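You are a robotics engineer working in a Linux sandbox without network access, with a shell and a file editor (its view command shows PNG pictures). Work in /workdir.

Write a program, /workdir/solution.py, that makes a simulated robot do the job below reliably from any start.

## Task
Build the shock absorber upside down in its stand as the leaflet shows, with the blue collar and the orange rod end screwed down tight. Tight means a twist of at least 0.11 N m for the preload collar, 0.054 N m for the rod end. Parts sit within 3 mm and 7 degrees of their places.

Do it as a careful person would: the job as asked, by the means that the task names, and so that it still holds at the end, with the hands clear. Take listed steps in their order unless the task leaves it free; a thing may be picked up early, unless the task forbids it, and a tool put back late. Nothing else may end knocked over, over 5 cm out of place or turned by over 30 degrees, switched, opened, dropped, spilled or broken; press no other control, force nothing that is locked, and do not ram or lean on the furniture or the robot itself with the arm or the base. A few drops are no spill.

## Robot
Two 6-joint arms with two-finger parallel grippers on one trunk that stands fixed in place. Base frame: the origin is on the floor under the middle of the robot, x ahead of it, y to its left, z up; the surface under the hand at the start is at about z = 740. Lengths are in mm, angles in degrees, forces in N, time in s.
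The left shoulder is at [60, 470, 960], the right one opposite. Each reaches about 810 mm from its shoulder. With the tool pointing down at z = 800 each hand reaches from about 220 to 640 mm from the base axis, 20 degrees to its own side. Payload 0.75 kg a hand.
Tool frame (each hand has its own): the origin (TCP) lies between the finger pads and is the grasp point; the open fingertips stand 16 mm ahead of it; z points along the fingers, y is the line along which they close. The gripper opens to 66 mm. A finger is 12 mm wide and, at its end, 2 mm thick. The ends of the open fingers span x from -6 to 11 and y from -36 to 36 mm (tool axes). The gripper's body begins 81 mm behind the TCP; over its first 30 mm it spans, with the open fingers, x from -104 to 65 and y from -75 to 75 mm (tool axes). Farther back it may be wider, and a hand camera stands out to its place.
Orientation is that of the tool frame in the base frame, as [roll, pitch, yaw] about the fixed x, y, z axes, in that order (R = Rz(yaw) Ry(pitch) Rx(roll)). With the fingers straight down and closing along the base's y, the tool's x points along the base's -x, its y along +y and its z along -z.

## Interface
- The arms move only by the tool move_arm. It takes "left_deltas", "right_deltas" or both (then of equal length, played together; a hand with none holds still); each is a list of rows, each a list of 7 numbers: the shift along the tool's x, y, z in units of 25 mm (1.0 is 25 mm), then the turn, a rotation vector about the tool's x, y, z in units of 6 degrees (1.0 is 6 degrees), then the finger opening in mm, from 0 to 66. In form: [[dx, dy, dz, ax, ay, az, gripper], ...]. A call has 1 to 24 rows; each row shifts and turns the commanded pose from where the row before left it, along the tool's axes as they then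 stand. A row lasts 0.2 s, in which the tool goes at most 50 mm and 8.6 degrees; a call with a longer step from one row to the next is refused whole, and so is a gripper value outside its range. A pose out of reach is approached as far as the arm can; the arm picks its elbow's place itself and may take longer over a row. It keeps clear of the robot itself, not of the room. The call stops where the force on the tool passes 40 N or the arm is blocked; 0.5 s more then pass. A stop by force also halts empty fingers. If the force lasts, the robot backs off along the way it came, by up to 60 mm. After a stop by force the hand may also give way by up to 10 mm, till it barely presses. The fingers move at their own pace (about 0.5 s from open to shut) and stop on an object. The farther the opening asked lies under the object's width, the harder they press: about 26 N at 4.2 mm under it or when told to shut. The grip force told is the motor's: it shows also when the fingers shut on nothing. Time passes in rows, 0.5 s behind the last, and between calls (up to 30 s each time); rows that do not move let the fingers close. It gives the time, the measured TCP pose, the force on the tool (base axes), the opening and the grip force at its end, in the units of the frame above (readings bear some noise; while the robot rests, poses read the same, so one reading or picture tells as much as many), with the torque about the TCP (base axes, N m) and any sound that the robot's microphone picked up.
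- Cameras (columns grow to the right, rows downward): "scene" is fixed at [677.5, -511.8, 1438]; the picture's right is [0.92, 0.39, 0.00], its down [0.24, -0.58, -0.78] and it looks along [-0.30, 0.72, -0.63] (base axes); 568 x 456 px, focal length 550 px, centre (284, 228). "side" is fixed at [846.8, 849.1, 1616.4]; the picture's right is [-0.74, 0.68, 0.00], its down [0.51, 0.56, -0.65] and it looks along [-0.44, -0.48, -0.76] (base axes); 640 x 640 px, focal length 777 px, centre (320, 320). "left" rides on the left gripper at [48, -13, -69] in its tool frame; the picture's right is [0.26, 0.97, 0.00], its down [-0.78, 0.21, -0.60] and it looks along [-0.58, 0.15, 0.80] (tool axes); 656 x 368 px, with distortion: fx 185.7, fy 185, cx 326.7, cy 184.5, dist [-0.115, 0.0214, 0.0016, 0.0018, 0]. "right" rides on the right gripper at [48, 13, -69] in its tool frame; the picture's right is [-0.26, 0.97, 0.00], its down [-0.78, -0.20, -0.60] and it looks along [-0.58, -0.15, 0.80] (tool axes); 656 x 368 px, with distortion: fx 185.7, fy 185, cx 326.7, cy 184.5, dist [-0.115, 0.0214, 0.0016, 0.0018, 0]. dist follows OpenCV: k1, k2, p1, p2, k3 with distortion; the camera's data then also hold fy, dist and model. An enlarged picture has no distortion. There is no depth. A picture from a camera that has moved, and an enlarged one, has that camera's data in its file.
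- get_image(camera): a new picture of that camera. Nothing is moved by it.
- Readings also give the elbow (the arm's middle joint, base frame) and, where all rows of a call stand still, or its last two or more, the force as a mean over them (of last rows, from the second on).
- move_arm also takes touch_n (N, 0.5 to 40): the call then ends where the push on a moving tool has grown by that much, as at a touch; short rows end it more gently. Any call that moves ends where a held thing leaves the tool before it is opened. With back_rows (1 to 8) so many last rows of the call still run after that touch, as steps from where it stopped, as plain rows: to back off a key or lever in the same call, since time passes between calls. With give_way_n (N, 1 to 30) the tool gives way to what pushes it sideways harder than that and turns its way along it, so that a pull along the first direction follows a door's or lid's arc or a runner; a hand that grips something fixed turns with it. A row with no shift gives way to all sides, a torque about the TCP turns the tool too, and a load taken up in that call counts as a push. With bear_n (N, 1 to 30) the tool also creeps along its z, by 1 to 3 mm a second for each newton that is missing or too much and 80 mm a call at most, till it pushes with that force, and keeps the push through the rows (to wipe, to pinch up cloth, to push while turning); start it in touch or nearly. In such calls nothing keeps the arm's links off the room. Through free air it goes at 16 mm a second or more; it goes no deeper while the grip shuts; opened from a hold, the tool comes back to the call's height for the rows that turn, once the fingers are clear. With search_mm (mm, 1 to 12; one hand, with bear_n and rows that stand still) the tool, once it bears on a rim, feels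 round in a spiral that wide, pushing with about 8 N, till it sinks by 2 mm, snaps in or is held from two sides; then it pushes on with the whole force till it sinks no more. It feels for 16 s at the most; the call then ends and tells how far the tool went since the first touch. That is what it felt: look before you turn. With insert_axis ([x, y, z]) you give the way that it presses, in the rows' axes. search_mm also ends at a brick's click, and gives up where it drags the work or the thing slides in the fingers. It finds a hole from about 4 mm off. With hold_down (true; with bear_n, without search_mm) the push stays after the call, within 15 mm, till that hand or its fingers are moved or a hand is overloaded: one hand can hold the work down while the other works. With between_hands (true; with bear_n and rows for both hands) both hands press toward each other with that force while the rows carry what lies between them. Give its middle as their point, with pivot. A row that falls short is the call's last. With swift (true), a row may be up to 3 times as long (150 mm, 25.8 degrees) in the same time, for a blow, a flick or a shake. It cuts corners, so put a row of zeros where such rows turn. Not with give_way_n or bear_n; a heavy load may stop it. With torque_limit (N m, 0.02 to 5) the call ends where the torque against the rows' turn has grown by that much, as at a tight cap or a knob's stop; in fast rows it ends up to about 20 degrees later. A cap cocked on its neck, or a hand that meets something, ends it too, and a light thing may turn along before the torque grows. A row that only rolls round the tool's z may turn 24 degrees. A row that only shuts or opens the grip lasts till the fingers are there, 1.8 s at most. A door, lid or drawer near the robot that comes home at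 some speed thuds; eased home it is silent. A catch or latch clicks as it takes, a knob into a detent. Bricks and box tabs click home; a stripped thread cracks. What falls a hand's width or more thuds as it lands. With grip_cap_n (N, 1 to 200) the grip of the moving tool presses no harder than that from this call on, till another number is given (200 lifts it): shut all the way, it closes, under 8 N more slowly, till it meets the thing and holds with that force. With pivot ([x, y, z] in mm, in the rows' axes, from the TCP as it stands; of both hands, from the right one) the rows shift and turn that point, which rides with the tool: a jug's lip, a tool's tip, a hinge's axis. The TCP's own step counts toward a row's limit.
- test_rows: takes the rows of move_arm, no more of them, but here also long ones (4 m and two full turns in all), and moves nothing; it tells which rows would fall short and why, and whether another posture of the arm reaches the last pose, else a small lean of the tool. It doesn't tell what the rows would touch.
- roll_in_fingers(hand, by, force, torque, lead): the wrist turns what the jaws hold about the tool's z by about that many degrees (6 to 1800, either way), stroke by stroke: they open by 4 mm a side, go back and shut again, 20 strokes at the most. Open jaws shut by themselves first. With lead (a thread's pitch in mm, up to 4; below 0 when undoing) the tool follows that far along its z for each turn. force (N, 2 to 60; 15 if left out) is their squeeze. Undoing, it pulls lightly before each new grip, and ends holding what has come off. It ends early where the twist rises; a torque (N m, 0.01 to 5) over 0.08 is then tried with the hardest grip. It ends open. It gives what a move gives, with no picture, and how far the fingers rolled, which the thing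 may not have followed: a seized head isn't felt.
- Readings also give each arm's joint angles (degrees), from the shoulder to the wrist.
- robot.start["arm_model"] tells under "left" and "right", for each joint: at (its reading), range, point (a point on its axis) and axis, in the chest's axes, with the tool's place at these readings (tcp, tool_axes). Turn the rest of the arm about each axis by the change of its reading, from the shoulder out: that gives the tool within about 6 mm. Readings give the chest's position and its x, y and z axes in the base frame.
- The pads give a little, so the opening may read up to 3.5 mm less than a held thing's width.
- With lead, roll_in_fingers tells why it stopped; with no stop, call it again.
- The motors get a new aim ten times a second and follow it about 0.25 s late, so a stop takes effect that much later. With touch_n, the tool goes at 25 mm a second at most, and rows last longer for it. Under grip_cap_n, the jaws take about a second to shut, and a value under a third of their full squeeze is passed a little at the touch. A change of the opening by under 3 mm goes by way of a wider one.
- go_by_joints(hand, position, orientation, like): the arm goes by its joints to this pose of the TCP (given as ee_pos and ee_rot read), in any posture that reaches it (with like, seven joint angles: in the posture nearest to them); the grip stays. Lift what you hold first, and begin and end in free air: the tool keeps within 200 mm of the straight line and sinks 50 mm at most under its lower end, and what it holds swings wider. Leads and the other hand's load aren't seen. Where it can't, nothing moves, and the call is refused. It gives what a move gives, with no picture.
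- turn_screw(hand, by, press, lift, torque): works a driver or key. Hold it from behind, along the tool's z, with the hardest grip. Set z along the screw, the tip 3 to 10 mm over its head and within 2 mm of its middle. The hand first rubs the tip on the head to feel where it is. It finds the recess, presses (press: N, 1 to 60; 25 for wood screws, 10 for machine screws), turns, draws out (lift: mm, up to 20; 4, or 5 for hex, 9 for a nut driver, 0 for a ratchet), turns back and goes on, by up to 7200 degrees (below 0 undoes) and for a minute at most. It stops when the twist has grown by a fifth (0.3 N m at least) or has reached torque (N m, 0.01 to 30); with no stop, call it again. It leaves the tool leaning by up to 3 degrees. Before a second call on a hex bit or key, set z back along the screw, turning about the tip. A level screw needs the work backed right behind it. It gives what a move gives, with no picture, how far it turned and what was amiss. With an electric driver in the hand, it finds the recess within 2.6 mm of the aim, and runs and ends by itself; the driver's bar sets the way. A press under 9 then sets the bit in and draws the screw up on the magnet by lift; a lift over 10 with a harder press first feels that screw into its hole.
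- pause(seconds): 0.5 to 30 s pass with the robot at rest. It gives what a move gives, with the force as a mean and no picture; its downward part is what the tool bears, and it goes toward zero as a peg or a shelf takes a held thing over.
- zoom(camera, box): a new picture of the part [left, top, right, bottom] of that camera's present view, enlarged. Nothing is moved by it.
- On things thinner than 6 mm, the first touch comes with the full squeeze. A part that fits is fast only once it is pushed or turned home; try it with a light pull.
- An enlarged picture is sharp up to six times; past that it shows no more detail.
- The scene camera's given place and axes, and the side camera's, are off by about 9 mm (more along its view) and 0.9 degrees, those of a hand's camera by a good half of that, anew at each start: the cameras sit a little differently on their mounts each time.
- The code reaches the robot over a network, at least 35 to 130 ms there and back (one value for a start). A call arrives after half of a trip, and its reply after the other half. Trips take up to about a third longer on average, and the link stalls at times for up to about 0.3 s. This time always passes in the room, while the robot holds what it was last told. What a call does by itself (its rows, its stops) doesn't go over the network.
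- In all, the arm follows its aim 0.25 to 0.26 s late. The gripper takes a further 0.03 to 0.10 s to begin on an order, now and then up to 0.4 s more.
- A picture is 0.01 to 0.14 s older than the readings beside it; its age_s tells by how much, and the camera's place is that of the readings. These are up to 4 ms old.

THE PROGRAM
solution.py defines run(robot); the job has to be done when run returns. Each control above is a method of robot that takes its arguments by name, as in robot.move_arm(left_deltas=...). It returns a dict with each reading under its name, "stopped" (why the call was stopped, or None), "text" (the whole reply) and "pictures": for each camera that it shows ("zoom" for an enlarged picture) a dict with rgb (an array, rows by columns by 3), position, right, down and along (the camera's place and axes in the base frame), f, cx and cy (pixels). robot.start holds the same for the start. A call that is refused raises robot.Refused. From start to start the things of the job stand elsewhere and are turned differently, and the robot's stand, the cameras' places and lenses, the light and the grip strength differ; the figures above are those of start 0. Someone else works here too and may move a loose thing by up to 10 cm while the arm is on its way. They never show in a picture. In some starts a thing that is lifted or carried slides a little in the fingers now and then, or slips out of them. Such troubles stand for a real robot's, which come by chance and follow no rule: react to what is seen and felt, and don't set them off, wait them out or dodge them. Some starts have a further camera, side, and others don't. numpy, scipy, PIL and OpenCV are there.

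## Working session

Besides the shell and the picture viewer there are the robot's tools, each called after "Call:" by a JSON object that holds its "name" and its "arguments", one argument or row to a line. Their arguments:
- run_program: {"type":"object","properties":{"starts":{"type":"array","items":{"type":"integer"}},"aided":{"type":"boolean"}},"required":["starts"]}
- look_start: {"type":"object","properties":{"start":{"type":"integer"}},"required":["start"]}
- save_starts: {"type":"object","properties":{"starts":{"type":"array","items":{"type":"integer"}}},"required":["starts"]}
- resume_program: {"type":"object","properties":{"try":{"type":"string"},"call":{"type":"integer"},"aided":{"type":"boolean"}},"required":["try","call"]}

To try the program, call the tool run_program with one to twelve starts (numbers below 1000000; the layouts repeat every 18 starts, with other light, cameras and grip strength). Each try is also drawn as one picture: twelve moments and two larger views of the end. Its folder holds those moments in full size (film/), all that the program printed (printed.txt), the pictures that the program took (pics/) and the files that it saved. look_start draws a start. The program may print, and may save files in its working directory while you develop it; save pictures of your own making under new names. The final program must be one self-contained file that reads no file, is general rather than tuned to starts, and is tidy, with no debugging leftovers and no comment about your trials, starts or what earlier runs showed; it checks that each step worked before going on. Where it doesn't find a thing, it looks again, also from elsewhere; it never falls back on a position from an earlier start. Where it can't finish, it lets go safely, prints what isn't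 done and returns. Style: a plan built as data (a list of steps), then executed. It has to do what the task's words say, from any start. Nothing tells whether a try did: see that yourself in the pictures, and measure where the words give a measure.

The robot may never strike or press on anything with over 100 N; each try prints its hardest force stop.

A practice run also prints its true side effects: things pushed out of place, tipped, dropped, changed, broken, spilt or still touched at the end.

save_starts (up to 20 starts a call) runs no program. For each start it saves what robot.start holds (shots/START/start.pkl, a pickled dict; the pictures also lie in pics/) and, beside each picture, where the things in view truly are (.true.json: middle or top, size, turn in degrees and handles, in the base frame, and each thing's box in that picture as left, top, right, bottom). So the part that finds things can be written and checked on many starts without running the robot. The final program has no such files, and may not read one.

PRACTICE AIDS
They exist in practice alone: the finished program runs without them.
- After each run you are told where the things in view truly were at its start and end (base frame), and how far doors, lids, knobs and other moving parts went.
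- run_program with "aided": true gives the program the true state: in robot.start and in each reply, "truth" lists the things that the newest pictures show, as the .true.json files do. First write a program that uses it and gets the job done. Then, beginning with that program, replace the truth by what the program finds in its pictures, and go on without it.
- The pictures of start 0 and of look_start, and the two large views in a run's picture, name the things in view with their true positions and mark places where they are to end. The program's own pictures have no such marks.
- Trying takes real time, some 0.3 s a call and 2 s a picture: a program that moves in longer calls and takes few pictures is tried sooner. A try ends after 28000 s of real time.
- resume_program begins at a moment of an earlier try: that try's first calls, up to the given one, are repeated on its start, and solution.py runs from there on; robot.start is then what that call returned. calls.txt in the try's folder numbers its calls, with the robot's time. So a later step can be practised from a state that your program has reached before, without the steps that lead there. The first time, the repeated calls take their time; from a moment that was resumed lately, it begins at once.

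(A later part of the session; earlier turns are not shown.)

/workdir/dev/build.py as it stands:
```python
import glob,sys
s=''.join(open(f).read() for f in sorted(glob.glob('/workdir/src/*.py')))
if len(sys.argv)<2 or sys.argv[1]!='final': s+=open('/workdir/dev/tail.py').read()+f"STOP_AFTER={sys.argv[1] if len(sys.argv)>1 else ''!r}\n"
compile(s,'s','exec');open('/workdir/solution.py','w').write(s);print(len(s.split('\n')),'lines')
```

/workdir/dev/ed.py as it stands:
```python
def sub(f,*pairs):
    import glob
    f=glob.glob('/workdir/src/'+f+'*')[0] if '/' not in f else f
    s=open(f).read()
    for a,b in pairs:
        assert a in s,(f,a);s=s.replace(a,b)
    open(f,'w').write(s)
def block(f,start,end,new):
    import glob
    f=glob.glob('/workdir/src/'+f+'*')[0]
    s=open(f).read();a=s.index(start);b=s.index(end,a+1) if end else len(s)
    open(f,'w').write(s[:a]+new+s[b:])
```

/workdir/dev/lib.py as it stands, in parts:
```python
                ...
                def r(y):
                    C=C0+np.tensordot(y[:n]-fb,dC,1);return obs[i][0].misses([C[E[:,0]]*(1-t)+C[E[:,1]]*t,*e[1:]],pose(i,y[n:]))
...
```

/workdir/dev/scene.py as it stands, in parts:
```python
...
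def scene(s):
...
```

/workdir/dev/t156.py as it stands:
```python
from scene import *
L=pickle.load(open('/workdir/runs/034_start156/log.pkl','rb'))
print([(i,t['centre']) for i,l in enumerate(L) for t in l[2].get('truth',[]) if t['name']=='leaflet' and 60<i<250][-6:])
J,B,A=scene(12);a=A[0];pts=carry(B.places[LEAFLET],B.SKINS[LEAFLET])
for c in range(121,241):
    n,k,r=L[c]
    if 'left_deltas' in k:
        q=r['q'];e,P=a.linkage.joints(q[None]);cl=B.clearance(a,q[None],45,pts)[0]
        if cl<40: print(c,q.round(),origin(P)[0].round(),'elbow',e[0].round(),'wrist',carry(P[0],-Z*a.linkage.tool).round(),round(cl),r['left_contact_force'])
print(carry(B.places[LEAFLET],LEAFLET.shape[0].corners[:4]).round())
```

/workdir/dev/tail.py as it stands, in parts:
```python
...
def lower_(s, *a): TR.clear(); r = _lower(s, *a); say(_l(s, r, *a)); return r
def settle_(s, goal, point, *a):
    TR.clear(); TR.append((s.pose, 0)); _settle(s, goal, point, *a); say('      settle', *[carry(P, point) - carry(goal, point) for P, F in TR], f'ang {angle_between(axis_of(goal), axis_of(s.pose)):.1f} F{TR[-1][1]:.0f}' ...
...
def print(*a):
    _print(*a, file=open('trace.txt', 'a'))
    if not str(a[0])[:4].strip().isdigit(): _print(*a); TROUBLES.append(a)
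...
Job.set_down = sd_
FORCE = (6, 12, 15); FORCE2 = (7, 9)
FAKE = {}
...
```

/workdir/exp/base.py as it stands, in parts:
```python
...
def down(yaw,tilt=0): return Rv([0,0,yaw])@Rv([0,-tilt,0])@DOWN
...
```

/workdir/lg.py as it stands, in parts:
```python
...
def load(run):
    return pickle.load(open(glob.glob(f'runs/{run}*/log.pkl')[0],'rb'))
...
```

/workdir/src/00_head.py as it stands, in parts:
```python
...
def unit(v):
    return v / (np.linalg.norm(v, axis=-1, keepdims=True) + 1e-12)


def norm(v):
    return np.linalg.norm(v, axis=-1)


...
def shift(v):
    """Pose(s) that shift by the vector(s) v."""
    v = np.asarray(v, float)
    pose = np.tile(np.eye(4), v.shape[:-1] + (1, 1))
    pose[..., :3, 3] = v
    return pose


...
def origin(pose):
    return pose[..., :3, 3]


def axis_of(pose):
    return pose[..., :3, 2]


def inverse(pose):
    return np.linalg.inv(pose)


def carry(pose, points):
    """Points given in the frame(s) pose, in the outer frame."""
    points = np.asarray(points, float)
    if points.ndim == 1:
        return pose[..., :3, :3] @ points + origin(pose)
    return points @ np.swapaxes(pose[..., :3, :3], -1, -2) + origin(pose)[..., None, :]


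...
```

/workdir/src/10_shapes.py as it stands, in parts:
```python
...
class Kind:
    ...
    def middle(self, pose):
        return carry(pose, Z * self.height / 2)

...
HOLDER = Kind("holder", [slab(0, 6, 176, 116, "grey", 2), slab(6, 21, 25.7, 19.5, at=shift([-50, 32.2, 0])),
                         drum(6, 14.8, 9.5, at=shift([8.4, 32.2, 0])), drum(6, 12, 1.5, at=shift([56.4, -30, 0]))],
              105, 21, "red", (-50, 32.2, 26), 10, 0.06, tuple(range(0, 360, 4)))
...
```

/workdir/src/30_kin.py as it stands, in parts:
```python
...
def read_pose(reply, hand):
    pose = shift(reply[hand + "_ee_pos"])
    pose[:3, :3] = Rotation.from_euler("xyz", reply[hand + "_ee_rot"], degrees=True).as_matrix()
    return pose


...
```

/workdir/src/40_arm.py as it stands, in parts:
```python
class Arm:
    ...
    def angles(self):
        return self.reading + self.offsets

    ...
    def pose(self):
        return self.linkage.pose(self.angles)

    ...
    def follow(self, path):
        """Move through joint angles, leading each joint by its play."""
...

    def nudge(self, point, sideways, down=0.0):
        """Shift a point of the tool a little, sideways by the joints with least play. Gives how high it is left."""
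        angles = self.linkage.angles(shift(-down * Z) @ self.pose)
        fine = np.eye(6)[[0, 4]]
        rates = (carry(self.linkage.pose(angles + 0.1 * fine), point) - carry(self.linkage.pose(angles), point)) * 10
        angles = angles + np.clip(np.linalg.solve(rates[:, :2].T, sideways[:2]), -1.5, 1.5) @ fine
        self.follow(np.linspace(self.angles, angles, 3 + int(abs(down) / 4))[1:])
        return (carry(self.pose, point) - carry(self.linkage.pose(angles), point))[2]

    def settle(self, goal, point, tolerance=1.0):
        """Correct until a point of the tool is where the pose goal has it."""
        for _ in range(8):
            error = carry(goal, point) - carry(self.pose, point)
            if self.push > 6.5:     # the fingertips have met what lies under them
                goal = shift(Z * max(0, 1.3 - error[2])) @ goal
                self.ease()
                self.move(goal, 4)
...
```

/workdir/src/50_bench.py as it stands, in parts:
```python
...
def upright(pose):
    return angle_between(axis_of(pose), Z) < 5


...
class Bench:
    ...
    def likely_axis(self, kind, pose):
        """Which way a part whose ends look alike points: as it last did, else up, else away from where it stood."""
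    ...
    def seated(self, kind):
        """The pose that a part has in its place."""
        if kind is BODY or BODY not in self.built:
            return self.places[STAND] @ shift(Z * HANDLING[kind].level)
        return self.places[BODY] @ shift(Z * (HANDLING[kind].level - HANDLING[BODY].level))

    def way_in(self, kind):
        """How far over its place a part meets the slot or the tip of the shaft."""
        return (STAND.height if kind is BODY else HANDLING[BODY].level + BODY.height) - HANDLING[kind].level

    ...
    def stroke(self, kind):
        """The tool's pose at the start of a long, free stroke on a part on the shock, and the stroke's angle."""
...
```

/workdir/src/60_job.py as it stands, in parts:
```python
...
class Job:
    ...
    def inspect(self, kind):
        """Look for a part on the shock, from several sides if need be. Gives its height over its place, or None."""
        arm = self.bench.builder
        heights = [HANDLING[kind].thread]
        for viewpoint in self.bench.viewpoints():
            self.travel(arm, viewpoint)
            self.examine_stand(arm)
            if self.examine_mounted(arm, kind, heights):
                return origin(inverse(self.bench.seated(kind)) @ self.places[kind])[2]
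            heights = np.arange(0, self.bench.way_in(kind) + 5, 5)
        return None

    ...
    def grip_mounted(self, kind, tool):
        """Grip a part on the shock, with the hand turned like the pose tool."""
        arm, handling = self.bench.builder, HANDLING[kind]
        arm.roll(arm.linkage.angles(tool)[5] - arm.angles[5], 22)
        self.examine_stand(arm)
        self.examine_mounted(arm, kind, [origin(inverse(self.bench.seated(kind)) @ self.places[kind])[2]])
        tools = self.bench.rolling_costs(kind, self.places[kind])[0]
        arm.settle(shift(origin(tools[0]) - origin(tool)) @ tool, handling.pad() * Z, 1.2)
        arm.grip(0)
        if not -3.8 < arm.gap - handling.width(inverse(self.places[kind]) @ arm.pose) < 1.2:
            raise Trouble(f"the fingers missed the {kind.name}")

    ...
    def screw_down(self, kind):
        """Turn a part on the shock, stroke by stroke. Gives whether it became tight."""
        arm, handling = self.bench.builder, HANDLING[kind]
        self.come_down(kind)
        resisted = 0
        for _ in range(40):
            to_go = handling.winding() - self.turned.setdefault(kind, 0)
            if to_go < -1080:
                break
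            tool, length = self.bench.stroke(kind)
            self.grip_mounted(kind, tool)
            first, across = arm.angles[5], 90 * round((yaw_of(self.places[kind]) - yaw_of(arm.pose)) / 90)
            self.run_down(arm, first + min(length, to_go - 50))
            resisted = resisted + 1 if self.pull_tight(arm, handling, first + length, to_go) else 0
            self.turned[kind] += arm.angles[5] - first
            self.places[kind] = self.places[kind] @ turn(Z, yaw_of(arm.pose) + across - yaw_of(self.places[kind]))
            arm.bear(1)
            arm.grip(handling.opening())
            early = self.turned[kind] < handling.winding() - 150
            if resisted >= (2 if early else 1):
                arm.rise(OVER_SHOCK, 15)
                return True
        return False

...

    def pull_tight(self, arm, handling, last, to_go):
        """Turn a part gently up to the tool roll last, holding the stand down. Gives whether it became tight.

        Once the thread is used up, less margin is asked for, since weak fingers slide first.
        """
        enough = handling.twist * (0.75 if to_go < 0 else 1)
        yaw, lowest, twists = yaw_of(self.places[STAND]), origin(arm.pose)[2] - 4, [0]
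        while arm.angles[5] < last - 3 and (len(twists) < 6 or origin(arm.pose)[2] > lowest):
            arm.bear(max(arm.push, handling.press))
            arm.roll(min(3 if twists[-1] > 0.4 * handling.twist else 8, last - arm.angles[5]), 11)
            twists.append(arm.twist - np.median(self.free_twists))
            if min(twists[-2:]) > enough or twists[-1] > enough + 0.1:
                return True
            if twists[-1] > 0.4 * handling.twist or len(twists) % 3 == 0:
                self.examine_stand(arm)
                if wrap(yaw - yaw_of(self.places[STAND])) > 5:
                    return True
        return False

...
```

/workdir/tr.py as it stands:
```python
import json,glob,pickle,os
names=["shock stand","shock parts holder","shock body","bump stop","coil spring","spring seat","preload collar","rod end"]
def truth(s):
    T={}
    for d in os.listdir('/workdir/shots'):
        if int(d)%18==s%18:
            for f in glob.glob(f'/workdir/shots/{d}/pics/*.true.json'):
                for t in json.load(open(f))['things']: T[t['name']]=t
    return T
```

```bash
cd /workdir; cat src/00_head.py src/30_kin.py
```

```text
"""Build a shock absorber upside down in its stand.

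Things are found by their colours in the hand cameras and measured by fitting
their outlines. The same fits calibrate each camera (against its own fingers)
and each arm (against the stand and the holder). One arm builds; the other
fetches what lies out of its reach. The job itself is the list PLAN at the end.

Lengths are in mm, angles in degrees, poses are 4 x 4 matrices.
"""
from copy import copy
from dataclasses import dataclass, replace
from itertools import product

import cv2
import numpy as np
from scipy.ndimage import maximum_filter
from scipy.optimize import least_squares
from scipy.spatial.transform import Rotation

TABLE = 740.0
X, Y, Z = np.eye(3)


class Trouble(Exception):
    """A step did not work out; it may be tried again."""


# ---------------------------------------------------------------- geometry

def unit(v):
    return v / (np.linalg.norm(v, axis=-1, keepdims=True) + 1e-12)


def norm(v):
    return np.linalg.norm(v, axis=-1)


def wrap(angle, period=360.0):
    return (angle + period / 2) % period - period / 2


def shift(v):
    """Pose(s) that shift by the vector(s) v."""
    v = np.asarray(v, float)
    pose = np.tile(np.eye(4), v.shape[:-1] + (1, 1))
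    pose[..., :3, 3] = v
    return pose


def turn(axis, angle=1.0):
    """Pose(s) that turn by the rotation vector(s) axis * angle."""
    vector = np.asarray(angle, float)[..., None] * axis
    pose = shift(np.zeros(vector.shape))
    matrix = Rotation.from_rotvec(vector.reshape(-1, 3), degrees=True).as_matrix()
    pose[..., :3, :3] = matrix.reshape(vector.shape + (3,))
    return pose


def rotation_vector(pose):
    vector = Rotation.from_matrix(pose[..., :3, :3].reshape(-1, 3, 3)).as_rotvec(degrees=True)
    return vector.reshape(pose.shape[:-2] + (3,))


def origin(pose):
    return pose[..., :3, 3]


def axis_of(pose):
    return pose[..., :3, 2]


def inverse(pose):
    return np.linalg.inv(pose)


def carry(pose, points):
    """Points given in the frame(s) pose, in the outer frame."""
    points = np.asarray(points, float)
    if points.ndim == 1:
        return pose[..., :3, :3] @ points + origin(pose)
    return points @ np.swapaxes(pose[..., :3, :3], -1, -2) + origin(pose)[..., None, :]


def turned_about(pose, point, vector):
    return shift(point) @ turn(vector) @ shift(-point) @ pose


def angle_between(a, b):
    return np.degrees(np.arccos(np.clip((unit(a) * unit(b)).sum(-1), -1, 1)))


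def swing(a, b):
    """The rotation vector that takes direction a to direction b."""
    return unit(np.cross(a, b)) * angle_between(a, b)


def heading(v):
    return np.degrees(np.arctan2(v[..., 1], v[..., 0]))


def yaw_of(pose):
    return heading(pose[..., :3, 0])


def between(a, b, fractions):
    """Poses on the straight way from pose a to pose b."""
    fractions = np.asarray(fractions, float)
    poses = turn(rotation_vector(b @ inverse(a)), fractions) @ a
    poses[:, :3, 3] = origin(a) + np.outer(fractions, origin(b) - origin(a))
    return poses


# -------------------------------------------------------------- kinematics

class Linkage:
    """An arm's geometry. Its angles: heading, upper arm, elbow, forearm roll, wrist, tool roll."""

    FLANGE = turn(Y, 90)

    def __init__(self, start, hand):
        model = start["arm_model"][hand]
        chest = np.round(start["chest position"])
        points = np.array(model["point"])
        self.shoulder = chest + points[1]
        self.upper, self.fore = norm(points[3] - points[1]), norm(points[5] - points[3])
        self.tool = norm(model["tcp"] - points[5])
        pose = shift(chest + model["tcp"])
        pose[:3, :3] = np.transpose(model["tool_axes"])
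        used = [0, 1, 3, 4, 5, 6]
        zero = (self.angles(pose) - np.array(model["at"])[used]) * [0, 1, 1, 0, 1, 0]
        self.low, self.high = np.array(model["range"])[used].T + zero

    def joints(self, q):
        """The elbow's place and the tool's pose."""
        q = np.moveaxis(np.asarray(q, float), -1, 0)
        elbow = shift(self.shoulder) @ turn(Z, q[0]) @ turn(Y, q[1]) @ shift(X * self.upper)
        wrist = elbow @ turn(Y, q[2]) @ shift(X * self.fore) @ turn(X, q[3]) @ turn(Y, q[4])
        return origin(elbow), wrist @ turn(X, q[5]) @ shift(X * self.tool) @ self.FLANGE

    def pose(self, q):
        return self.joints(q)[1]

    def angles(self, pose):
        """The angles for a pose, elbow up and wrist bent; out of reach the elbow is straight."""
        reach = origin(pose) - axis_of(pose) * self.tool - self.shoulder
        length = norm(reach)
        cosine = (length ** 2 - self.upper ** 2 - self.fore ** 2) / (2 * self.upper * self.fore)
        elbow = np.arccos(np.clip(cosine, -1, 1))
        raised = np.arctan2(self.fore * np.sin(elbow), self.upper + self.fore * np.cos(elbow))
        upper, elbow = np.degrees([-np.arcsin(reach[..., 2] / length) - raised, elbow])
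        m = turn(Y, -upper - elbow) @ turn(Z, -heading(reach)) @ pose @ self.FLANGE.T
        wrist = np.degrees([np.arctan2(m[..., 1, 0], -m[..., 2, 0]), np.arccos(np.clip(m[..., 0, 0], -1, 1)),
                            np.arctan2(m[..., 0, 1], m[..., 0, 2])])
        return np.stack([heading(reach), upper, elbow, *wrist], -1)


def read_pose(reply, hand):
    pose = shift(reply[hand + "_ee_pos"])
    pose[:3, :3] = Rotation.from_euler("xyz", reply[hand + "_ee_rot"], degrees=True).as_matrix()
    return pose


def camera_pose(picture):
    pose = shift(picture["position"])
    pose[:3, :3] = Rotation.from_matrix(np.c_[picture["right"], picture["down"], picture["along"]]).as_matrix()
    return pose
```

```bash
cd /workdir/dev; export OMP_NUM_THREADS=1 OPENBLAS_NUM_THREADS=1
python - <<'E'
from ed import *
block('50','    def likely_axis','    def rested','''    def likely_axis(self, kind, pose):
        """Which way a part whose ends look alike points: as it last did, else up, else away from where it stood."""
        holder = self.places.get(HOLDER, np.eye(4))
        last = self.last_places.get(kind, holder)
        if abs(axis_of(pose) @ axis_of(last)) > 0.7:
            return axis_of(last)
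        if abs(axis_of(pose)[2]) > 0.5:
            return Z
        way = (kind.middle(pose) - origin(last)) * [1, 1, 0]
        return way if upright(last) and 8 < norm(way) < 70 else kind.middle(pose) - origin(holder)

''')
E
sed -i "s/q=r\['q'\];/q=a.linkage.angles(read_pose(r,'left'));/" t156.py; python t156.py; grep -n "!!" ../runs/034_start156/trace.txt | head -20
```

```text
[(71, [392.0, 552.0, 873.0]), (72, [392.0, 552.0, 873.0]), (73, [392.0, 552.0, 873.0]), (239, [399.0, 576.0, 873.0]), (240, [399.0, 576.0, 873.0]), (241, [399.0, 576.0, 873.0])]
124 [-38. -69. 122. -85.  19. -67.] [335. 177. 850.] elbow [ 147.  403. 1246.] wrist [ 289.  294. 1005.] 32 [-0.1, 0.3, 1.9]
125 [-37. -64. 123. -99.  19. -51.] [334. 179. 820.] elbow [ 167.  388. 1235.] wrist [289. 294. 977.] 29 [1.5, -0.2, 1.6]
176 [-31. -49. 109. -78.  47. 142.] [321. 145. 796.] elbow [ 233.  366. 1190.] wrist [361. 289. 929.] 16 [2.5, -0.5, 1.8]
178 [-31. -44. 108. -81.  48. 146.] [317. 145. 771.] elbow [ 248.  357. 1173.] wrist [360. 289. 903.] 9 [-3.8, 2.0, 2.4]
179 [-31. -43. 108. -81.  47. 147.] [319. 145. 767.] elbow [ 251.  355. 1170.] wrist [362. 289. 899.] 8 [-0.6, 0.6, 0.9]
180 [-31. -43. 107. -81.  47. 147.] [320. 145. 763.] elbow [ 253.  354. 1167.] wrist [362. 288. 895.] 9 [-3.2, 2.4, 2.1]
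181 [-31. -42. 107. -81.  47. 148.] [321. 144. 760.] elbow [ 255.  353. 1164.] wrist [364. 288. 892.] 6 [-3.1, 3.1, 4.0]
182 [-31. -42. 107. -81.  47. 147.] [322. 143. 760.] elbow [ 255.  352. 1164.] wrist [365. 287. 892.] 7 [-4.8, 3.3, 5.1]
183 [-31. -42. 106. -82.  47. 148.] [323. 141. 760.] elbow [ 256.  352. 1163.] wrist [365. 286. 892.] 7 [-5.4, 4.4, 7.9]
184 [-30. -41. 106. -83.  48. 149.] [329. 146. 761.] elbow [ 260.  356. 1162.] wrist [369. 294. 889.] 3 [-3.8, 1.5, 2.7]
185 [-28. -41. 106. -83.  50. 150.] [335. 150. 763.] elbow [ 264.  361. 1160.] wrist [374. 301. 887.] -3 [-2.1, 0.7, 3.1]
186 [-27. -41. 106. -83.  52. 150.] [339. 155. 766.] elbow [ 267.  366. 1160.] wrist [378. 309. 887.] -10 [-3.2, 0.9, 2.5]
187 [-25. -41. 106. -83.  53. 150.] [343. 160. 770.] elbow [ 269.  371. 1160.] wrist [382. 317. 887.] -15 [-1.8, 0.2, 1.5]
188 [-24. -41. 106. -83.  55. 149.] [346. 164. 774.] elbow [ 272.  376. 1159.] wrist [386. 325. 887.] -20 [-3.5, 0.5, 3.0]
189 [-24. -41. 106. -83.  57. 150.] [344. 162. 779.] elbow [ 272.  376. 1159.] wrist [386. 325. 886.] -20 [-1.4, -0.3, 1.9]
190 [-24. -40. 105. -83.  58. 150.] [343. 160. 780.] elbow [ 275.  375. 1156.] wrist [389. 325. 883.] -22 [-4.2, 1.0, 3.8]
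191 [-23. -40. 105. -83.  60. 150.] [343. 161. 784.] elbow [ 276.  377. 1156.] wrist [390. 328. 883.] -23 [-2.1, -0.1, 2.1]
192 [-23. -40. 105. -84.  62. 150.] [340. 159. 789.] elbow [ 276.  377. 1155.] wrist [390. 328. 882.] -23 [-3.8, 0.6, 2.7]
193 [-23. -39. 105. -84.  64. 150.] [340. 157. 790.] elbow [ 279.  377. 1152.] wrist [392. 328. 879.] -24 [-3.6, 1.3, 3.3]
194 [-23. -39. 105. -84.  65. 151.] [339. 156. 794.] elbow [ 279.  377. 1152.] wrist [393. 329. 879.] -24 [-1.7, -0.3, 2.4]
195 [-23. -39. 105. -84.  67. 151.] [338. 157. 799.] elbow [ 280.  379. 1152.] wrist [394. 331. 879.] -27 [-0.3, 0.1, 1.5]
196 [-23. -38. 104. -85.  68. 152.] [334. 154. 800.] elbow [ 281.  377. 1149.] wrist [393. 329. 875.] -25 [-2.1, 2.3, 2.3]
197 [-23. -38. 104. -84.  70. 151.] [332. 152. 804.] elbow [ 282.  376. 1148.] wrist [394. 329. 874.] -25 [-3.0, 1.1, 3.0]
198 [-23. -38. 104. -84.  72. 151.] [328. 151. 810.] elbow [ 282.  376. 1148.] wrist [394. 328. 874.] -24 [-4.2, 2.2, 1.8]
199 [-23. -37. 103. -85.  74. 152.] [326. 149. 812.] elbow [ 284.  374. 1145.] wrist [395. 326. 871.] -23 [-4.1, 2.0, 2.9]
200 [-23. -36. 103. -85.  75. 152.] [324. 148. 812.] elbow [ 286.  373. 1141.] wrist [396. 326. 866.] -23 [-3.7, 1.9, 3.2]
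201 [-23. -35. 102. -85.  77. 153.] [323. 148. 813.] elbow [ 290.  373. 1137.] wrist [398. 326. 861.] -25 [-3.8, 2.1, 2.6]
202 [-23. -35. 102. -85.  79. 153.] [322. 147. 814.] elbow [ 292.  372. 1134.] wrist [400. 326. 857.] -25 [-3.4, 3.2, 3.0]
203 [-23. -34. 101. -85.  79. 153.] [324. 147. 811.] elbow [ 294.  371. 1130.] wrist [401. 326. 854.] -26 [-4.2, 1.7, 3.6]
204 [-22. -33. 101. -85.  80. 154.] [325. 148. 813.] elbow [ 297.  372. 1127.] wrist [402. 328. 850.] -28 [-3.1, 1.2, 2.5]
205 [-23. -32. 100. -85.  82. 155.] [323. 148. 814.] elbow [ 299.  371. 1123.] wrist [403. 328. 845.] -28 [-3.2, 1.5, 3.2]
206 [-23. -31. 100. -85.  84. 155.] [320. 147. 815.] elbow [ 301.  369. 1119.] wrist [403. 327. 840.] -28 [-3.3, 0.3, 3.4]
207 [-23. -31.  99. -86.  84. 156.] [321. 147. 812.] elbow [ 303.  369. 1116.] wrist [404. 327. 836.] -28 [-4.2, 2.4, 3.7]
208 [-23. -30.  99. -86.  84. 156.] [321. 146. 807.] elbow [ 305.  368. 1111.] wrist [404. 327. 831.] -28 [-4.6, 2.2, 2.8]
209 [-23. -29.  98. -86.  84. 156.] [322. 146. 803.] elbow [ 307.  367. 1108.] wrist [405. 326. 827.] -28 [-3.0, 1.5, 2.6]
210 [-23. -28.  98. -86.  84. 157.] [322. 146. 798.] elbow [ 309.  366. 1104.] wrist [405. 326. 823.] -28 [-4.4, 1.7, 3.9]
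211 [-23. -27.  97. -86.  86. 157.] [322. 145. 800.] elbow [ 311.  365. 1100.] wrist [406. 325. 819.] -28 [-3.9, 1.8, 3.3]
212 [-23. -27.  97. -86.  86. 157.] [323. 146. 796.] elbow [ 313.  365. 1097.] wrist [407. 326. 815.] -29 [-3.2, 0.7, 3.0]
213 [-22. -26.  96. -86.  87. 158.] [323. 147. 797.] elbow [ 315.  365. 1093.] wrist [408. 327. 810.] -30 [-3.5, 0.8, 4.0]
214 [-22. -25.  95. -86.  89. 158.] [322. 147. 797.] elbow [ 316.  364. 1089.] wrist [409. 326. 806.] -30 [-4.1, 2.1, 3.3]
215 [-22. -24.  95. -86.  89. 158.] [322. 146. 795.] elbow [ 317.  364. 1086.] wrist [409. 326. 803.] -29 [-4.3, 2.1, 5.2]
216 [-22. -24.  95. -86.  89. 158.] [323. 146. 795.] elbow [ 318.  364. 1085.] wrist [410. 326. 802.] -30 [-6.6, 4.0, 12.6]
217 [-22. -24.  95. -86.  89. 158.] [322. 147. 796.] elbow [ 318.  364. 1085.] wrist [410. 326. 802.] -30 [5.4, -1.0, -4.3]
218 [-22. -24.  95. -86.  89. 158.] [322. 147. 795.] elbow [ 318.  364. 1086.] wrist [409. 326. 802.] -29 [-2.5, 2.3, 3.9]
219 [-22. -30.  98. -86.  89. 156.] [322. 146. 826.] elbow [ 305.  369. 1112.] wrist [409. 326. 834.] -28 [4.3, -1.4, -5.9]
220 [-23. -64.  98. -86.  91. 120.] [ 326.  143. 1054.] elbow [ 185.  418. 1234.] wrist [ 413.  322. 1065.] 17 [-4.1, 2.1, -0.3]
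[[ 450.  344. 1006.]
 [ 435.  764. 1006.]
 [ 296.  759.  744.]
 [ 311.  339.  744.]]
84: 121    !! FAKE FLIP
```

```bash
cd /workdir/dev; export OMP_NUM_THREADS=1 OPENBLAS_NUM_THREADS=1
cat > n1.py <<'E'
from scene import *
import glob
J,B,A=scene(12)
for d in sorted(glob.glob('/workdir/runs/03[034]_*'))+sorted(glob.glob('/workdir/runs/02[89]_*')):
    try: L=pickle.load(open(d+'/log.pkl','rb'))
    except Exception: continue
    out=[]
    for a in A:
        Q=np.array([(c,*a.linkage.angles(read_pose(r,a.hand))) for c,(n,k,r) in enumerate(L) if a.hand+'_deltas' in k and r[a.hand+'_ee_pos'][2]<800]).reshape(-1,7)
        if not len(Q): continue
        q=Q[:,1:];p=origin(a.linkage.pose(q));r0=(origin(a.linkage.pose(q+.1*np.eye(6)[0]))-p)*10;r1=(origin(a.linkage.pose(q+.1*np.eye(6)[4]))-p)*10
        rr=abs(np.cross(unit(r0),r1)[:,2]);i=rr.argmin()
        out.append(f'{a.hand} min {rr.min():.1f} @{int(Q[i,0])} q{q[i].round()} n<2.2:{(rr<2.2).sum()}')
    print(d[-12:],*out)
E
python n1.py
```

```text
030_start124 left min 3.4 @324 q[-59. -19.  39.  -3.  60.  -7.] n<2.2:0 right min 3.5 @392 q[ 63. -35.  62.  -4.  58.   8.] n<2.2:0
030_start125 left min 3.4 @318 q[-63. -33.  69.  -6.  67. -36.] n<2.2:0 right min 3.5 @368 q[ 51. -59. 107.   1.  48.   4.] n<2.2:0
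030_start126 left min 3.1 @478 q[-69. -34.  72.  30.  48. -93.] n<2.2:0 right min 3.5 @522 q[ 45. -25.  47.   0.  66. -37.] n<2.2:0
030_start127 left min 2.6 @335 q[-69. -31.  70.  44.  40. -99.] n<2.2:0 right min 3.5 @417 q[ 26. -62. 117.  -2.  38.   3.] n<2.2:0
030_start128 left min 3.3 @169 q[-63. -35.  73.  17.  47. -80.] n<2.2:0 right min 3.3 @138 q[ 39. -19.  37.   6.  56.  13.] n<2.2:0
030_start129 left min 3.3 @416 q[-54. -19.  40.  11.  54. 156.] n<2.2:0 right min 1.3 @153 q[ 44. -36.  86.  72.  32.  77.] n<2.2:11
030_start130 left min 3.2 @177 q[-39. -18.  40. -14.  50.  29.] n<2.2:0 right min 3.5 @324 q[  65.  -23.   40.   -8.   70. -115.] n<2.2:0
030_start131 left min 2.4 @204 q[ -58.  -16.   43.   25.  112. -148.] n<2.2:0 right min 3.4 @282 q[ 60. -35.  72. -10.  47.  50.] n<2.2:0
030_start132 left min 3.4 @147 q[-51. -40.  83.  -7.  59. -18.] n<2.2:0 right min 3.2 @456 q[ 55. -33.  67.  26.  49. -83.] n<2.2:0
030_start133 left min 3.3 @399 q[-63. -18.  37.  14.  57. -45.] n<2.2:0 right min 3.4 @263 q[  48.  -21.   38.  -10.   61. -143.] n<2.2:0
030_start134 left min 3.4 @177 q[-57. -23.  48. -13.  72. -49.] n<2.2:0 right min 2.5 @299 q[ 43. -24.  57.  47.  38. -81.] n<2.2:0
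030_start137 left min 3.4 @366 q[-39. -27.  57.  10.  74.  32.] n<2.2:0 right min 2.1 @409 q[ 33. -28.  64.  60.  39.  91.] n<2.2:8
033_start139 left min 3.3 @214 q[-49. -35.  65.   3.  40.   1.] n<2.2:0 right min 0.1 @370 q[  -2.  -48.  107.   95.   31. -133.] n<2.2:18
033_start147 left min 3.1 @367 q[ -61.  -30.   63.   31.   74. -131.] n<2.2:0 right min 3.4 @144 q[ 50. -54. 109. -12.  32.  46.] n<2.2:0
033_start148 left min 2.5 @317 q[-48. -41.  87.  39.  22. -70.] n<2.2:0 right min 3.5 @333 q[ 30. -44.  88.  -3.  40.  -5.] n<2.2:0
033_start149 left min 2.7 @305 q[-43. -39.  83.  37.  28. -69.] n<2.2:0 right min 3.3 @151 q[  58.  -22.   45.   -5.   48. -165.] n<2.2:0
033_start151 left min 2.2 @321 q[-39. -46.  96.  51.  28. -89.] n<2.2:6 right min 2.2 @432 q[  26.  -26.   66.   60.   47. -105.] n<2.2:9
033_start153 left min 0.5 @550 q[ 22. -73. 144. -72.  19.  86.] n<2.2:1 right min 3.2 @162 q[ 46. -33.  71. -15.  70. -30.] n<2.2:0
033_start155 left min 3.4 @237 q[-57. -24.  49.  -9.  71. -57.] n<2.2:0 right min 3.5 @210 q[ 26. -32.  65.   5.  54.  23.] n<2.2:0
033_start157 left min 3.3 @404 q[-54. -44.  82.  11.  34. -19.] n<2.2:0 right min 3.5 @471 q[ 66. -26.  52.   1.  61.  51.] n<2.2:0
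033_start158 left min 2.6 @367 q[ -69.  -41.   85.   42.   45. -104.] n<2.2:0 right min 3.4 @158 q[ 52. -55. 108.   4.  45.  34.] n<2.2:0
033_start161 left min 1.6 @313 q[ -57.  -52.  110.   59.   38. -118.] n<2.2:14 right min 3.5 @373 q[ 51. -58. 107.   1.  48.   2.] n<2.2:0
033_start162 left min 3.0 @282 q[-34. -37.  77.  -8.  81. 169.] n<2.2:0 right min 3.5 @505 q[ 44. -28.  54.   2.  58. -40.] n<2.2:0
033_start163 left min 2.5 @424 q[-51. -43.  88.  37.  20. -69.] n<2.2:0 right min 2.7 @491 q[ 71. -29.  66. -46.  52. 105.] n<2.2:0
034_start150 left min 0.9 @778 q[ -35.  -50.  121. -112.   42.  158.] n<2.2:14
034_start152 left min 3.4 @174 q[-56. -23.  48. -13.  71. -52.] n<2.2:0 right min 2.5 @321 q[ 43. -27.  60.  47.  38. -81.] n<2.2:0
034_start155 left min 2.8 @417 q[-40. -32.  65. -33.  33. -96.] n<2.2:0 right min 3.5 @168 q[ 64. -28.  58.  -7.  59.  87.] n<2.2:0
034_start156 left min 0.5 @185 q[-28. -41. 106. -83.  50. 150.] n<2.2:43
034_start159 left min 0.8 @205 q[ -42.  -54.  123. -109.   37.  152.] n<2.2:14 right min 0.5 @173 q[  58.  -35.   80.   91.   22. -109.] n<2.2:15
034_start169 left min 2.5 @402 q[-48. -28.  62. -51.  42. -90.] n<2.2:0 right min 3.3 @265 q[  51.  -15.   34.  -20.   60. -119.] n<2.2:0
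034_start170 left min 3.4 @179 q[-56. -25.  51. -15.  68. -65.] n<2.2:0 right min 2.2 @368 q[ 54. -23.  56.  53.  31. -78.] n<2.2:2
034_start171 left min 3.2 @297 q[-50. -20.  38.  10.  52. -28.] n<2.2:0 right min 2.8 @483 q[ 46. -23.  57. -46.  61. -66.] n<2.2:0
034_start173 left min 2.8 @370 q[-40. -32.  65. -32.  33. -96.] n<2.2:0 right min 3.5 @149 q[ 28. -32.  63.   7.  60.  -1.] n<2.2:0
034_start175 left min 3.2 @461 q[-56. -43.  81.  17.  36. -34.] n<2.2:0 right min 3.5 @530 q[ 66. -29.  58.   2.  56.  -9.] n<2.2:0
034_start176 left min 2.7 @267 q[ -68.  -21.   54.   58.   78. -121.] n<2.2:0 right min 3.4 @857 q[ 62. -42.  83.  12.  43. -50.] n<2.2:0
034_start181 left min 2.6 @360 q[-33. -27.  67. -42.  90. -39.] n<2.2:0 right min 3.5 @417 q[ 35. -56. 106.  -1.  43.   7.] n<2.2:0
028_start108 left min 3.2 @508 q[-67. -35.  71.  24.  50. -87.] n<2.2:0 right min 3.5 @567 q[ 45. -25.  48.   1.  64. -39.] n<2.2:0
028_start110 left min 3.4 @338 q[-61. -40.  74.   9.  48. -62.] n<2.2:0 right min 3.1 @198 q[ 49. -20.  47.  40.  64.  79.] n<2.2:0
028_start111 left min 2.9 @389 q[ -75.  -33.   67.   42.   56. -112.] n<2.2:0 right min 2.3 @516 q[ 67. -40.  87. -47.  24. 101.] n<2.2:0
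028_start112 left min 3.3 @152 q[-45. -23.  44.  10.  51. -37.] n<2.2:0 right min 3.5 @499 q[ 63. -32.  64.  -3.  53.   1.] n<2.2:0
028_start113 left min 3.2 @441 q[-55. -27.  58.  23.  46. -65.] n<2.2:0 right min 3.5 @163 q[ 36. -27.  47.   1.  72.  16.] n<2.2:0
028_start114 left min 3.3 @335 q[-45. -21.  38.   1.  56.  -9.] n<2.2:0 right min 3.2 @465 q[ 55. -33.  67.  26.  49. -83.] n<2.2:0
028_start116 left min 3.4 @168 q[-56. -23.  47. -14.  71. -52.] n<2.2:0 right min 2.8 @330 q[ 44. -26.  56.  36.  41. -70.] n<2.2:0
028_start118 left min 3.5 @136 q[-40. -37.  74.  -2.  45.  55.] n<2.2:0 right min 3.4 @266 q[ 65. -38.  70.  -5.  46.   4.] n<2.2:0
028_start119 left min 3.3 @378 q[-39. -30.  57.   9.  79.  33.] n<2.2:0 right min 2.1 @437 q[ 34. -26.  62.  59.  38.  92.] n<2.2:8
028_start121 left min 3.2 @220 q[-49. -36.  68.   3.  37.   1.] n<2.2:0 right min 3.4 @521 q[ 69. -32.  59.  -7.  55.  43.] n<2.2:0
028_start122 left min 3.3 @598 q[ -1. -33.  66. -18.  51.  71.] n<2.2:0 right min 3.4 @183 q[ 52. -52. 107.   3.  43.  25.] n<2.2:0
028_start123 left min 3.3 @431 q[-66. -20.  37.   0.  52.   3.] n<2.2:0 right min 3.5 @387 q[ 45. -52.  96.  -0.  44.   2.] n<2.2:0
029_start105 left min 2.6 @534 q[-58. -35.  76. -41.  30.  69.] n<2.2:0 right min 3.4 @509 q[ 59. -27.  57. -10.  48.   8.] n<2.2:0
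029_start106 left min 3.4 @297 q[-59. -22.  41.  -4.  60.   1.] n<2.2:0 right min 2.5 @556 q[ 54. -27.  71. -20.  90.  -3.] n<2.2:0
029_start107 left min 3.4 @105 q[-43. -46.  91.   7.  54.  30.] n<2.2:0
029_start108 left min 3.2 @407 q[-67. -34.  71.  24.  49. -86.] n<2.2:0 right min 3.5 @473 q[ 65. -37.  72.   2.  49. -29.] n<2.2:0
029_start109 left min 2.5 @266 q[-37. -30.  73. -50.  60. -61.] n<2.2:0 right min 2.4 @149 q[ 36. -23.  55.  44.  32. 105.] n<2.2:0
029_start110 left min 3.5 @169 q[-53. -30.  56.  -2.  72.   7.] n<2.2:0 right min 3.3 @157 q[ 69. -14.  33. -25.  63. -98.] n<2.2:0
029_start111 left min 3.3 @338 q[-54. -18.  38.  13.  57. 146.] n<2.2:0 right min 3.4 @137 q[ 49. -55. 111. -10.  29.  58.] n<2.2:0
029_start115 left min 2.7 @153 q[-65. -25.  62.  51.  60.  89.] n<2.2:0 right min 3.4 @363 q[ 47. -16.  34.  -8.  59.  26.] n<2.2:0
029_start117 left min 1.5 @155 q[-48. -38.  88. -64.  17. -98.] n<2.2:12 right min 3.3 @243 q[ 34. -37.  77.  12.  36. -33.] n<2.2:0
029_start120 left min 2.4 @206 q[-31. -31.  73. -22.  95. 158.] n<2.2:0
029_start122 left min 3.3 @536 q[-64. -32.  63. -16.  50.  65.] n<2.2:0 right min 3.4 @168 q[ 52. -52. 108.   4.  42.  26.] n<2.2:0
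/029_start96 left min 2.4 @390 q[ -67.  -34.   81.   48.   63. -151.] n<2.2:0 right min 1.8 @673 q[ 50. -26.  65. -57.  18. -95.] n<2.2:11
```

```bash
cd /workdir/dev; export OMP_NUM_THREADS=1 OPENBLAS_NUM_THREADS=1
python - <<'E'
from ed import *
block('40','    def nudge','    def settle','''    def nudge(self, point, sideways, down=0.0):
        """Shift a point of the tool a little. Gives how high it is left.

        Sideways it goes by the two joints with least play, unless both move it the same way.
        """
        angles = self.linkage.angles(shift(-down * Z) @ self.pose)
        fine = np.eye(6)[[0, 4]]
        rates = (carry(self.linkage.pose(angles + 0.1 * fine), point) - carry(self.linkage.pose(angles), point)) * 10
        if abs(np.cross(unit(rates[0]), rates[1])[2]) > 2:
            angles = angles + np.clip(np.linalg.solve(rates[:, :2].T, sideways[:2]), -1.5, 1.5) @ fine
        else:
            angles = self.linkage.angles(shift([*np.clip(sideways[:2], -6, 6), -down]) @ self.pose)
        self.follow(np.linspace(self.angles, angles, 3 + int(abs(down) / 4))[1:])
        return (carry(self.pose, point) - carry(self.linkage.pose(angles), point))[2]

''')
sub('50',('''    def way_in(self, kind):''','''    def height(self, kind):
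        """How far over its place a part on the shock is."""
        return origin(inverse(self.seated(kind)) @ self.places[kind])[2]

    def way_in(self, kind):'''))
sub('60',("return origin(inverse(self.bench.seated(kind)) @ self.places[kind])[2]","return self.bench.height(kind)"),
("[origin(inverse(self.bench.seated(kind)) @ self.places[kind])[2]]","[self.bench.height(kind)]"))
E
grep -n "wind\|see preload" ../runs/034_start159/trace.txt | cut -c1-330 | tail -24;  grep -n "wind" ../runs/034_start156/trace.txt | cut -c1-400 | head -14
```

```text
292: 263       see preload collar 0.71 [410.1 108.6 789.4] y3.6 t1.1 | err [-1.9 -1.4  0.4] y-38 t180
297: 269       see preload collar 0.79 [410.3 108.7 785.5] y107.9 t0.3 | err [-1.7 -0.3  0.5] y-39 t180
302: 276       see preload collar 0.74 [409.8 108.1 785.6] y107.9 t0.8 | err [-2.2 -0.9  0.6] y-39 t180
305: 282     wind False 0 rel 98.0 z 785.0 stand 108.0 gap 29.8 -154:-0.03/2 -44:0.02/6 66:-0.01/7 156:-0.00/4
307: 287       see preload collar 0.71 [411.  108.9 785.5] y107.9 t0.2 | err [-2.  -0.1  0.5] y22 t180
310: 295     wind False 310 rel 148.0 z 786.0 stand 104.0 gap 29.8 -154:-0.02/0 -45:0.09/3 65:0.08/1 166:-0.02/0
312: 299       see preload collar 0.74 [415.1 106.5 785.6] y103.5 t0.5 | err [-1.9 -0.5  0.6] y72 t180
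315: 306     wind False 630 rel -158.0 z 785.0 stand 104.0 gap 30.7 -153:0.01/-0 -44:0.01/4 66:0.02/5 157:-0.01/7
317: 312       see preload collar 0.65 [414.6 106.7 785.5] y103.6 t0.2 | err [-2.4 -1.3  0.5] y122 t180
346: 385     wind False 941 rel -69.0 z 785.0 stand 103.0 gap 30.1 -153:-0.00/-1 -65:0.03/6 -57:0.18/15 -54:0.12/14 -46:0.06/14 -39:0.12/13 -30:0.07/12 -23:0.16/16 -19:0.10/16 -11:0.12/16 -4:0.15/15 -0:0.10/15 8:0.09/15 16:0.15/17 19:0.12/16 27:0.13/15 30:0.11/15 38:0.06/12 45:0.20/17 49:0.14/19 52:0.21/19 55:0.13/18 57:0.16/18 
348: 390       see preload collar 0.70 [415.7 105.8 785.1] y103.4 t0.8 | err [-2.3 -0.2  0.1] y-151 t180
354: 411     wind False 1215 rel -83.0 z 785.0 stand 103.0 gap 29.4 -159:-0.02/0 -153:0.11/13 -145:0.18/14 -141:0.13/12 -138:0.06/14 -131:0.21/14
356: 416       see preload collar 0.74 [415.9 105.3 785.5] y103.0 t1.5 | err [-2.1 -0.7  0.5] y-163 t180
362: 433     wind False 1243 rel -87.0 z 785.0 stand 103.0 gap 26.6 -150:-0.02/0 -144:0.01/12 -137:0.11/11 -128:0.08/10 -121:0.20/16 -119:0.30/17
364: 439       see preload collar 0.74 [417.6 105.  785.3] y102.9 t0.8 | err [-2.4 -0.   0.3] y-166 t180
377: 469     wind False 1275 rel -121.0 z 785.0 stand 101.0 gap 30.1 -158:0.04/-0 -151:0.13/16 -149:0.20/15 -145:0.19/14 -143:0.16/13 -140:0.18/13 -137:0.14/13 -133:0.14/11 -131:0.20/18 -128:0.16/18 -124:0.13/17
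379: 475       see preload collar 0.75 [419.2 103.7 785.6] y101.3 t1.6 | err [-2.8 -0.3  0.6] y158 t180
403: 529     wind False 1309 rel 137.0 z 785.0 stand 101.0 gap 30.1 -154:-0.04/-1 -147:0.18/15 -144:0.08/16 -136:0.15/16 -133:0.14/16 -130:0.20/15 -127:0.22/16 -124:0.11/14 -116:0.19/16 -113:0.22/16 -110:0.13/14 -107:0.17/14 -104:0.18/16 -101:0.08/14 -94:0.16/14 -90:0.10/15 -83:0.17/15 -79:0.16/16 -76:0.16/15 -73:0.17/14 -70:0.1
405: 535       see preload collar 0.72 [419.4 103.4 785.6] y101.2 t1.1 | err [-2.6 -0.6  0.6] y54 t180
412: 552     wind False 1409 rel 126.0 z 786.0 stand 101.0 gap 29.4 -153:0.04/-1 -147:0.14/15 -144:0.16/14 -141:0.13/12 -138:0.12/15 -130:0.21/16
414: 558       see preload collar 0.68 [420.1 103.5 785.3] y100.6 t0.4 | err [-2.9 -0.5  0.3] y45 t180
421: 575     wind False 1433 rel 116.0 z 785.0 stand 101.0 gap 30.1 -149:-0.04/-0 -142:-0.05/11 -136:0.10/13 -128:0.15/14 -125:0.15/15 -122:0.19/15
423: 580       see preload collar 0.74 [420.1 103.4 785.3] y100.6 t1.0 | err [-2.9 -0.6  0.3] y35 t180
440: 617     wind True 1461 rel 52.0 z 785.0 stand 101.0 gap 30.1 -151:0.00/-0 -145:0.14/16 -141:0.11/14 -134:0.16/15 -130:0.13/13 -128:0.19/16 -125:0.10/15 -117:0.23/14 -114:0.13/15 -111:0.18/16 -108:0.15/14 -104:0.12/15 -97:0.16/13 -94:0.22/16 -91:0.18/17 -88:0.25/18 -85:0.22/17
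378: 358     wind False 0 rel 146.0 z 785.0 stand -172.0 gap 30.2 -155:-0.02/2 -45:0.00/3 65:0.04/2 155:0.06/8
383: 370     wind False 310 rel -159.0 z 785.0 stand -172.0 gap 30.7 -155:-0.04/-0 -46:0.03/7 64:0.07/7 155:-0.03/5
388: 380     wind False 620 rel -107.0 z 785.0 stand -172.0 gap 30.9 -154:-0.02/1 -45:0.05/7 64:0.12/9 156:0.06/6
415: 437     wind False 931 rel 33.0 z 785.0 stand -172.0 gap 30.4 -154:0.03/0 -55:0.02/6 -48:0.16/17 -45:0.17/16 -41:0.07/16 -34:0.14/15 -30:0.08/14 -23:0.12/14 -15:0.16/14 -11:0.08/14 -4:0.15/14 -1:0.15/13 2:0.07/14 10:0.15/14 13:0.16/15 16:0.07/13 24:0.20/17 27:0.23/18 30:0.12/17 38:0.12/17 46:0.16/18 49:0.17/18 52:0.20/18 55:0.22/18 57:0.19/18 61:0.21/18 64:0.18/18
425: 465     wind False 1149 rel -12.0 z 785.0 stand -172.0 gap 30.1 -156:0.03/1 -149:0.04/12 -142:0.15/14 -139:0.19/14 -135:0.09/14 -128:0.10/14 -120:0.10/14 -111:0.11/13 -104:0.14/16 -101:0.16/16
452: 546     wind False 1205 rel 27.0 z 785.0 stand -172.0 gap 30.1 -160:0.00/-1 -154:0.15/17 -150:0.10/17 -143:0.15/16 -140:0.13/18 -131:0.13/18 -124:0.20/16 -121:0.12/17 -113:0.19/16 -110:0.13/18 -102:0.11/17 -94:0.20/17 -91:0.11/17 -82:0.11/16 -75:0.12/17 -67:0.19/17 -63:0.11/18 -56:0.15/17 -52:0.11/18 -45:0.10/17 -36:0.09/14 -29:0.12/18 -21:0.12/18 -13:0.10/17 -4:0.07/15 4:0.10/15 11:0.21/16 1
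461: 567     wind False 1525 rel 11.0 z 785.0 stand -173.0 gap 29.4 -160:0.01/1 -154:0.16/13 -151:0.15/14 -148:0.16/13 -145:0.08/13 -137:0.15/12
474: 596     wind False 1549 rel -15.0 z 785.0 stand -173.0 gap 30.2 -156:0.04/0 -150:0.14/15 -148:0.16/14 -144:0.16/13 -141:0.18/13 -138:0.14/14 -135:0.18/15 -132:0.14/12 -129:0.15/16 -126:0.11/17
498: 656     wind False 1579 rel -171.0 z 785.0 stand -174.0 gap 30.1 -155:-0.06/-0 -150:0.16/17 -147:0.17/16 -144:0.13/16 -135:0.09/16 -128:0.29/19 -124:0.16/17 -122:0.13/16 -114:0.21/14 -110:0.13/15 -103:0.19/15 -99:0.10/12 -91:0.13/15 -83:0.13/18 -75:0.17/15 -72:0.18/18 -69:0.18/18 -66:0.15/19 -64:0.14/18 -61:0.15/18 -57:0.17/19 -54:0.17/16 -51:0.12/18 -43:0.08/17 -35:0.13/15 -27:0.14/16 -24:0.
506: 678     wind False 1735 rel 162.0 z 785.0 stand -174.0 gap 30.1 -160:-0.01/-1 -154:0.10/13 -146:0.03/13 -138:0.10/13 -130:0.16/13 -127:0.07/15
533: 748     wind False 1769 rel -20.0 z 785.0 stand -175.0 gap 30.1 -156:0.02/-1 -150:0.11/15 -143:0.18/14 -139:0.13/15 -131:0.13/13 -124:0.24/16 -120:0.16/15 -117:0.15/14 -114:0.12/16 -106:0.10/15 -98:0.14/15 -90:0.10/14 -82:0.12/14 -74:0.09/14 -66:0.12/14 -58:0.12/14 -50:0.10/15 -42:0.11/15 -34:0.10/13 -26:0.14/13 -23:0.17/16 -20:0.16/15 -17:0.19/15 -14:0.19/12 -11:0.18/16 -8:0.21/16 -5:0.17/15
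552: 792     wind False 1955 rel -118.0 z 785.0 stand -175.0 gap 30.1 -161:0.01/0 -154:0.12/14 -146:0.14/14 -143:0.10/15 -136:0.15/15 -132:0.16/14 -129:0.08/14 -121:0.14/14 -113:0.11/14 -105:0.16/13 -102:0.15/17 -99:0.07/16 -91:0.19/16 -89:0.14/18 -85:0.09/15 -78:0.20/14 -74:0.13/14 -66:0.18/15 -63:0.11/14 -55:0.16/14 -52:0.19/16
595: 905     wind False 2064 rel -58.0 z 785.0 stand -175.0 gap 30.1 -152:-0.01/1 -146:0.10/14 -138:0.17/15 -135:0.14/14 -132:0.09/14 -124:0.13/15 -116:0.17/15 -113:0.17/16 -110:0.15/13 -106:0.07/15 -99:0.16/13 -96:0.13/17 -88:0.19/15 -85:0.12/14 -77:0.18/14 -74:0.14/16 -71:0.06/11 -63:0.15/13 -60:0.05/14 -52:0.13/14 -44:0.13/13 -36:0.15/15 -32:0.07/15 -25:0.12/17 -17:0.11/15 -9:0.18/16 -5:0.10/16
794:1081     wind False 0 rel 175.0 z 787.0 stand -175.0 gap 30.2 -153:0.01/3 -162:-0.01/2 -52:0.03/5 59:0.05/5 158:0.04/3
```

```bash
cd /workdir/dev; export OMP_NUM_THREADS=1 OPENBLAS_NUM_THREADS=1
python - <<'E'
from ed import *
sub('60',('''        """Turn a part on the shock, stroke by stroke. Gives whether it became tight."""
''','''        """Turn a part on the shock, stroke by stroke. Gives whether it became tight.

        Once the thread is used up, less margin is asked for, since weak fingers slide first. A part that has
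        dropped past the start of its thread gets no such benefit of the doubt.
        """
'''),
("        resisted = 0\n        for _ in range(40):","        resisted, dropped = 0, False\n        for _ in range(40):"),
("if to_go < -1080:","if to_go < (-90 if dropped else -1080):"),
('''            self.grip_mounted(kind, tool)
            first''','''            self.grip_mounted(kind, tool)
            dropped |= not self.turned[kind] and self.bench.height(kind) < handling.thread / 3
            enough = handling.twist * (0.75 if to_go < 0 and not dropped else 1)
            first'''),
("first + length, to_go) else 0","first + length, enough) else 0"),
('''    def pull_tight(self, arm, handling, last, to_go):
        """Turn a part gently up to the tool roll last, holding the stand down. Gives whether it became tight.

        Once the thread is used up, less margin is asked for, since weak fingers slide first.
        """
        enough = handling.twist * (0.75 if to_go < 0 else 1)
''','''    def pull_tight(self, arm, handling, last, enough):
        """Turn a part gently up to the tool roll last, holding the stand down. Gives whether it became tight."""
'''))
sub('/workdir/dev/tail.py',("FORCE = (6, 12, 15); FORCE2 = (7, 9)","FORCE = (); FORCE2 = ()"))
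E
python build.py; python lint.py | grep -v unused; timeout 500 python mock.py "(13,)" | tail -5
```

```text
2066 lines
13 ok calls 350 rows 2557 cpu 82 detours [115]
```

```bash
cd /workdir; cp -r src snap/src035
```

```text
(no output)
```

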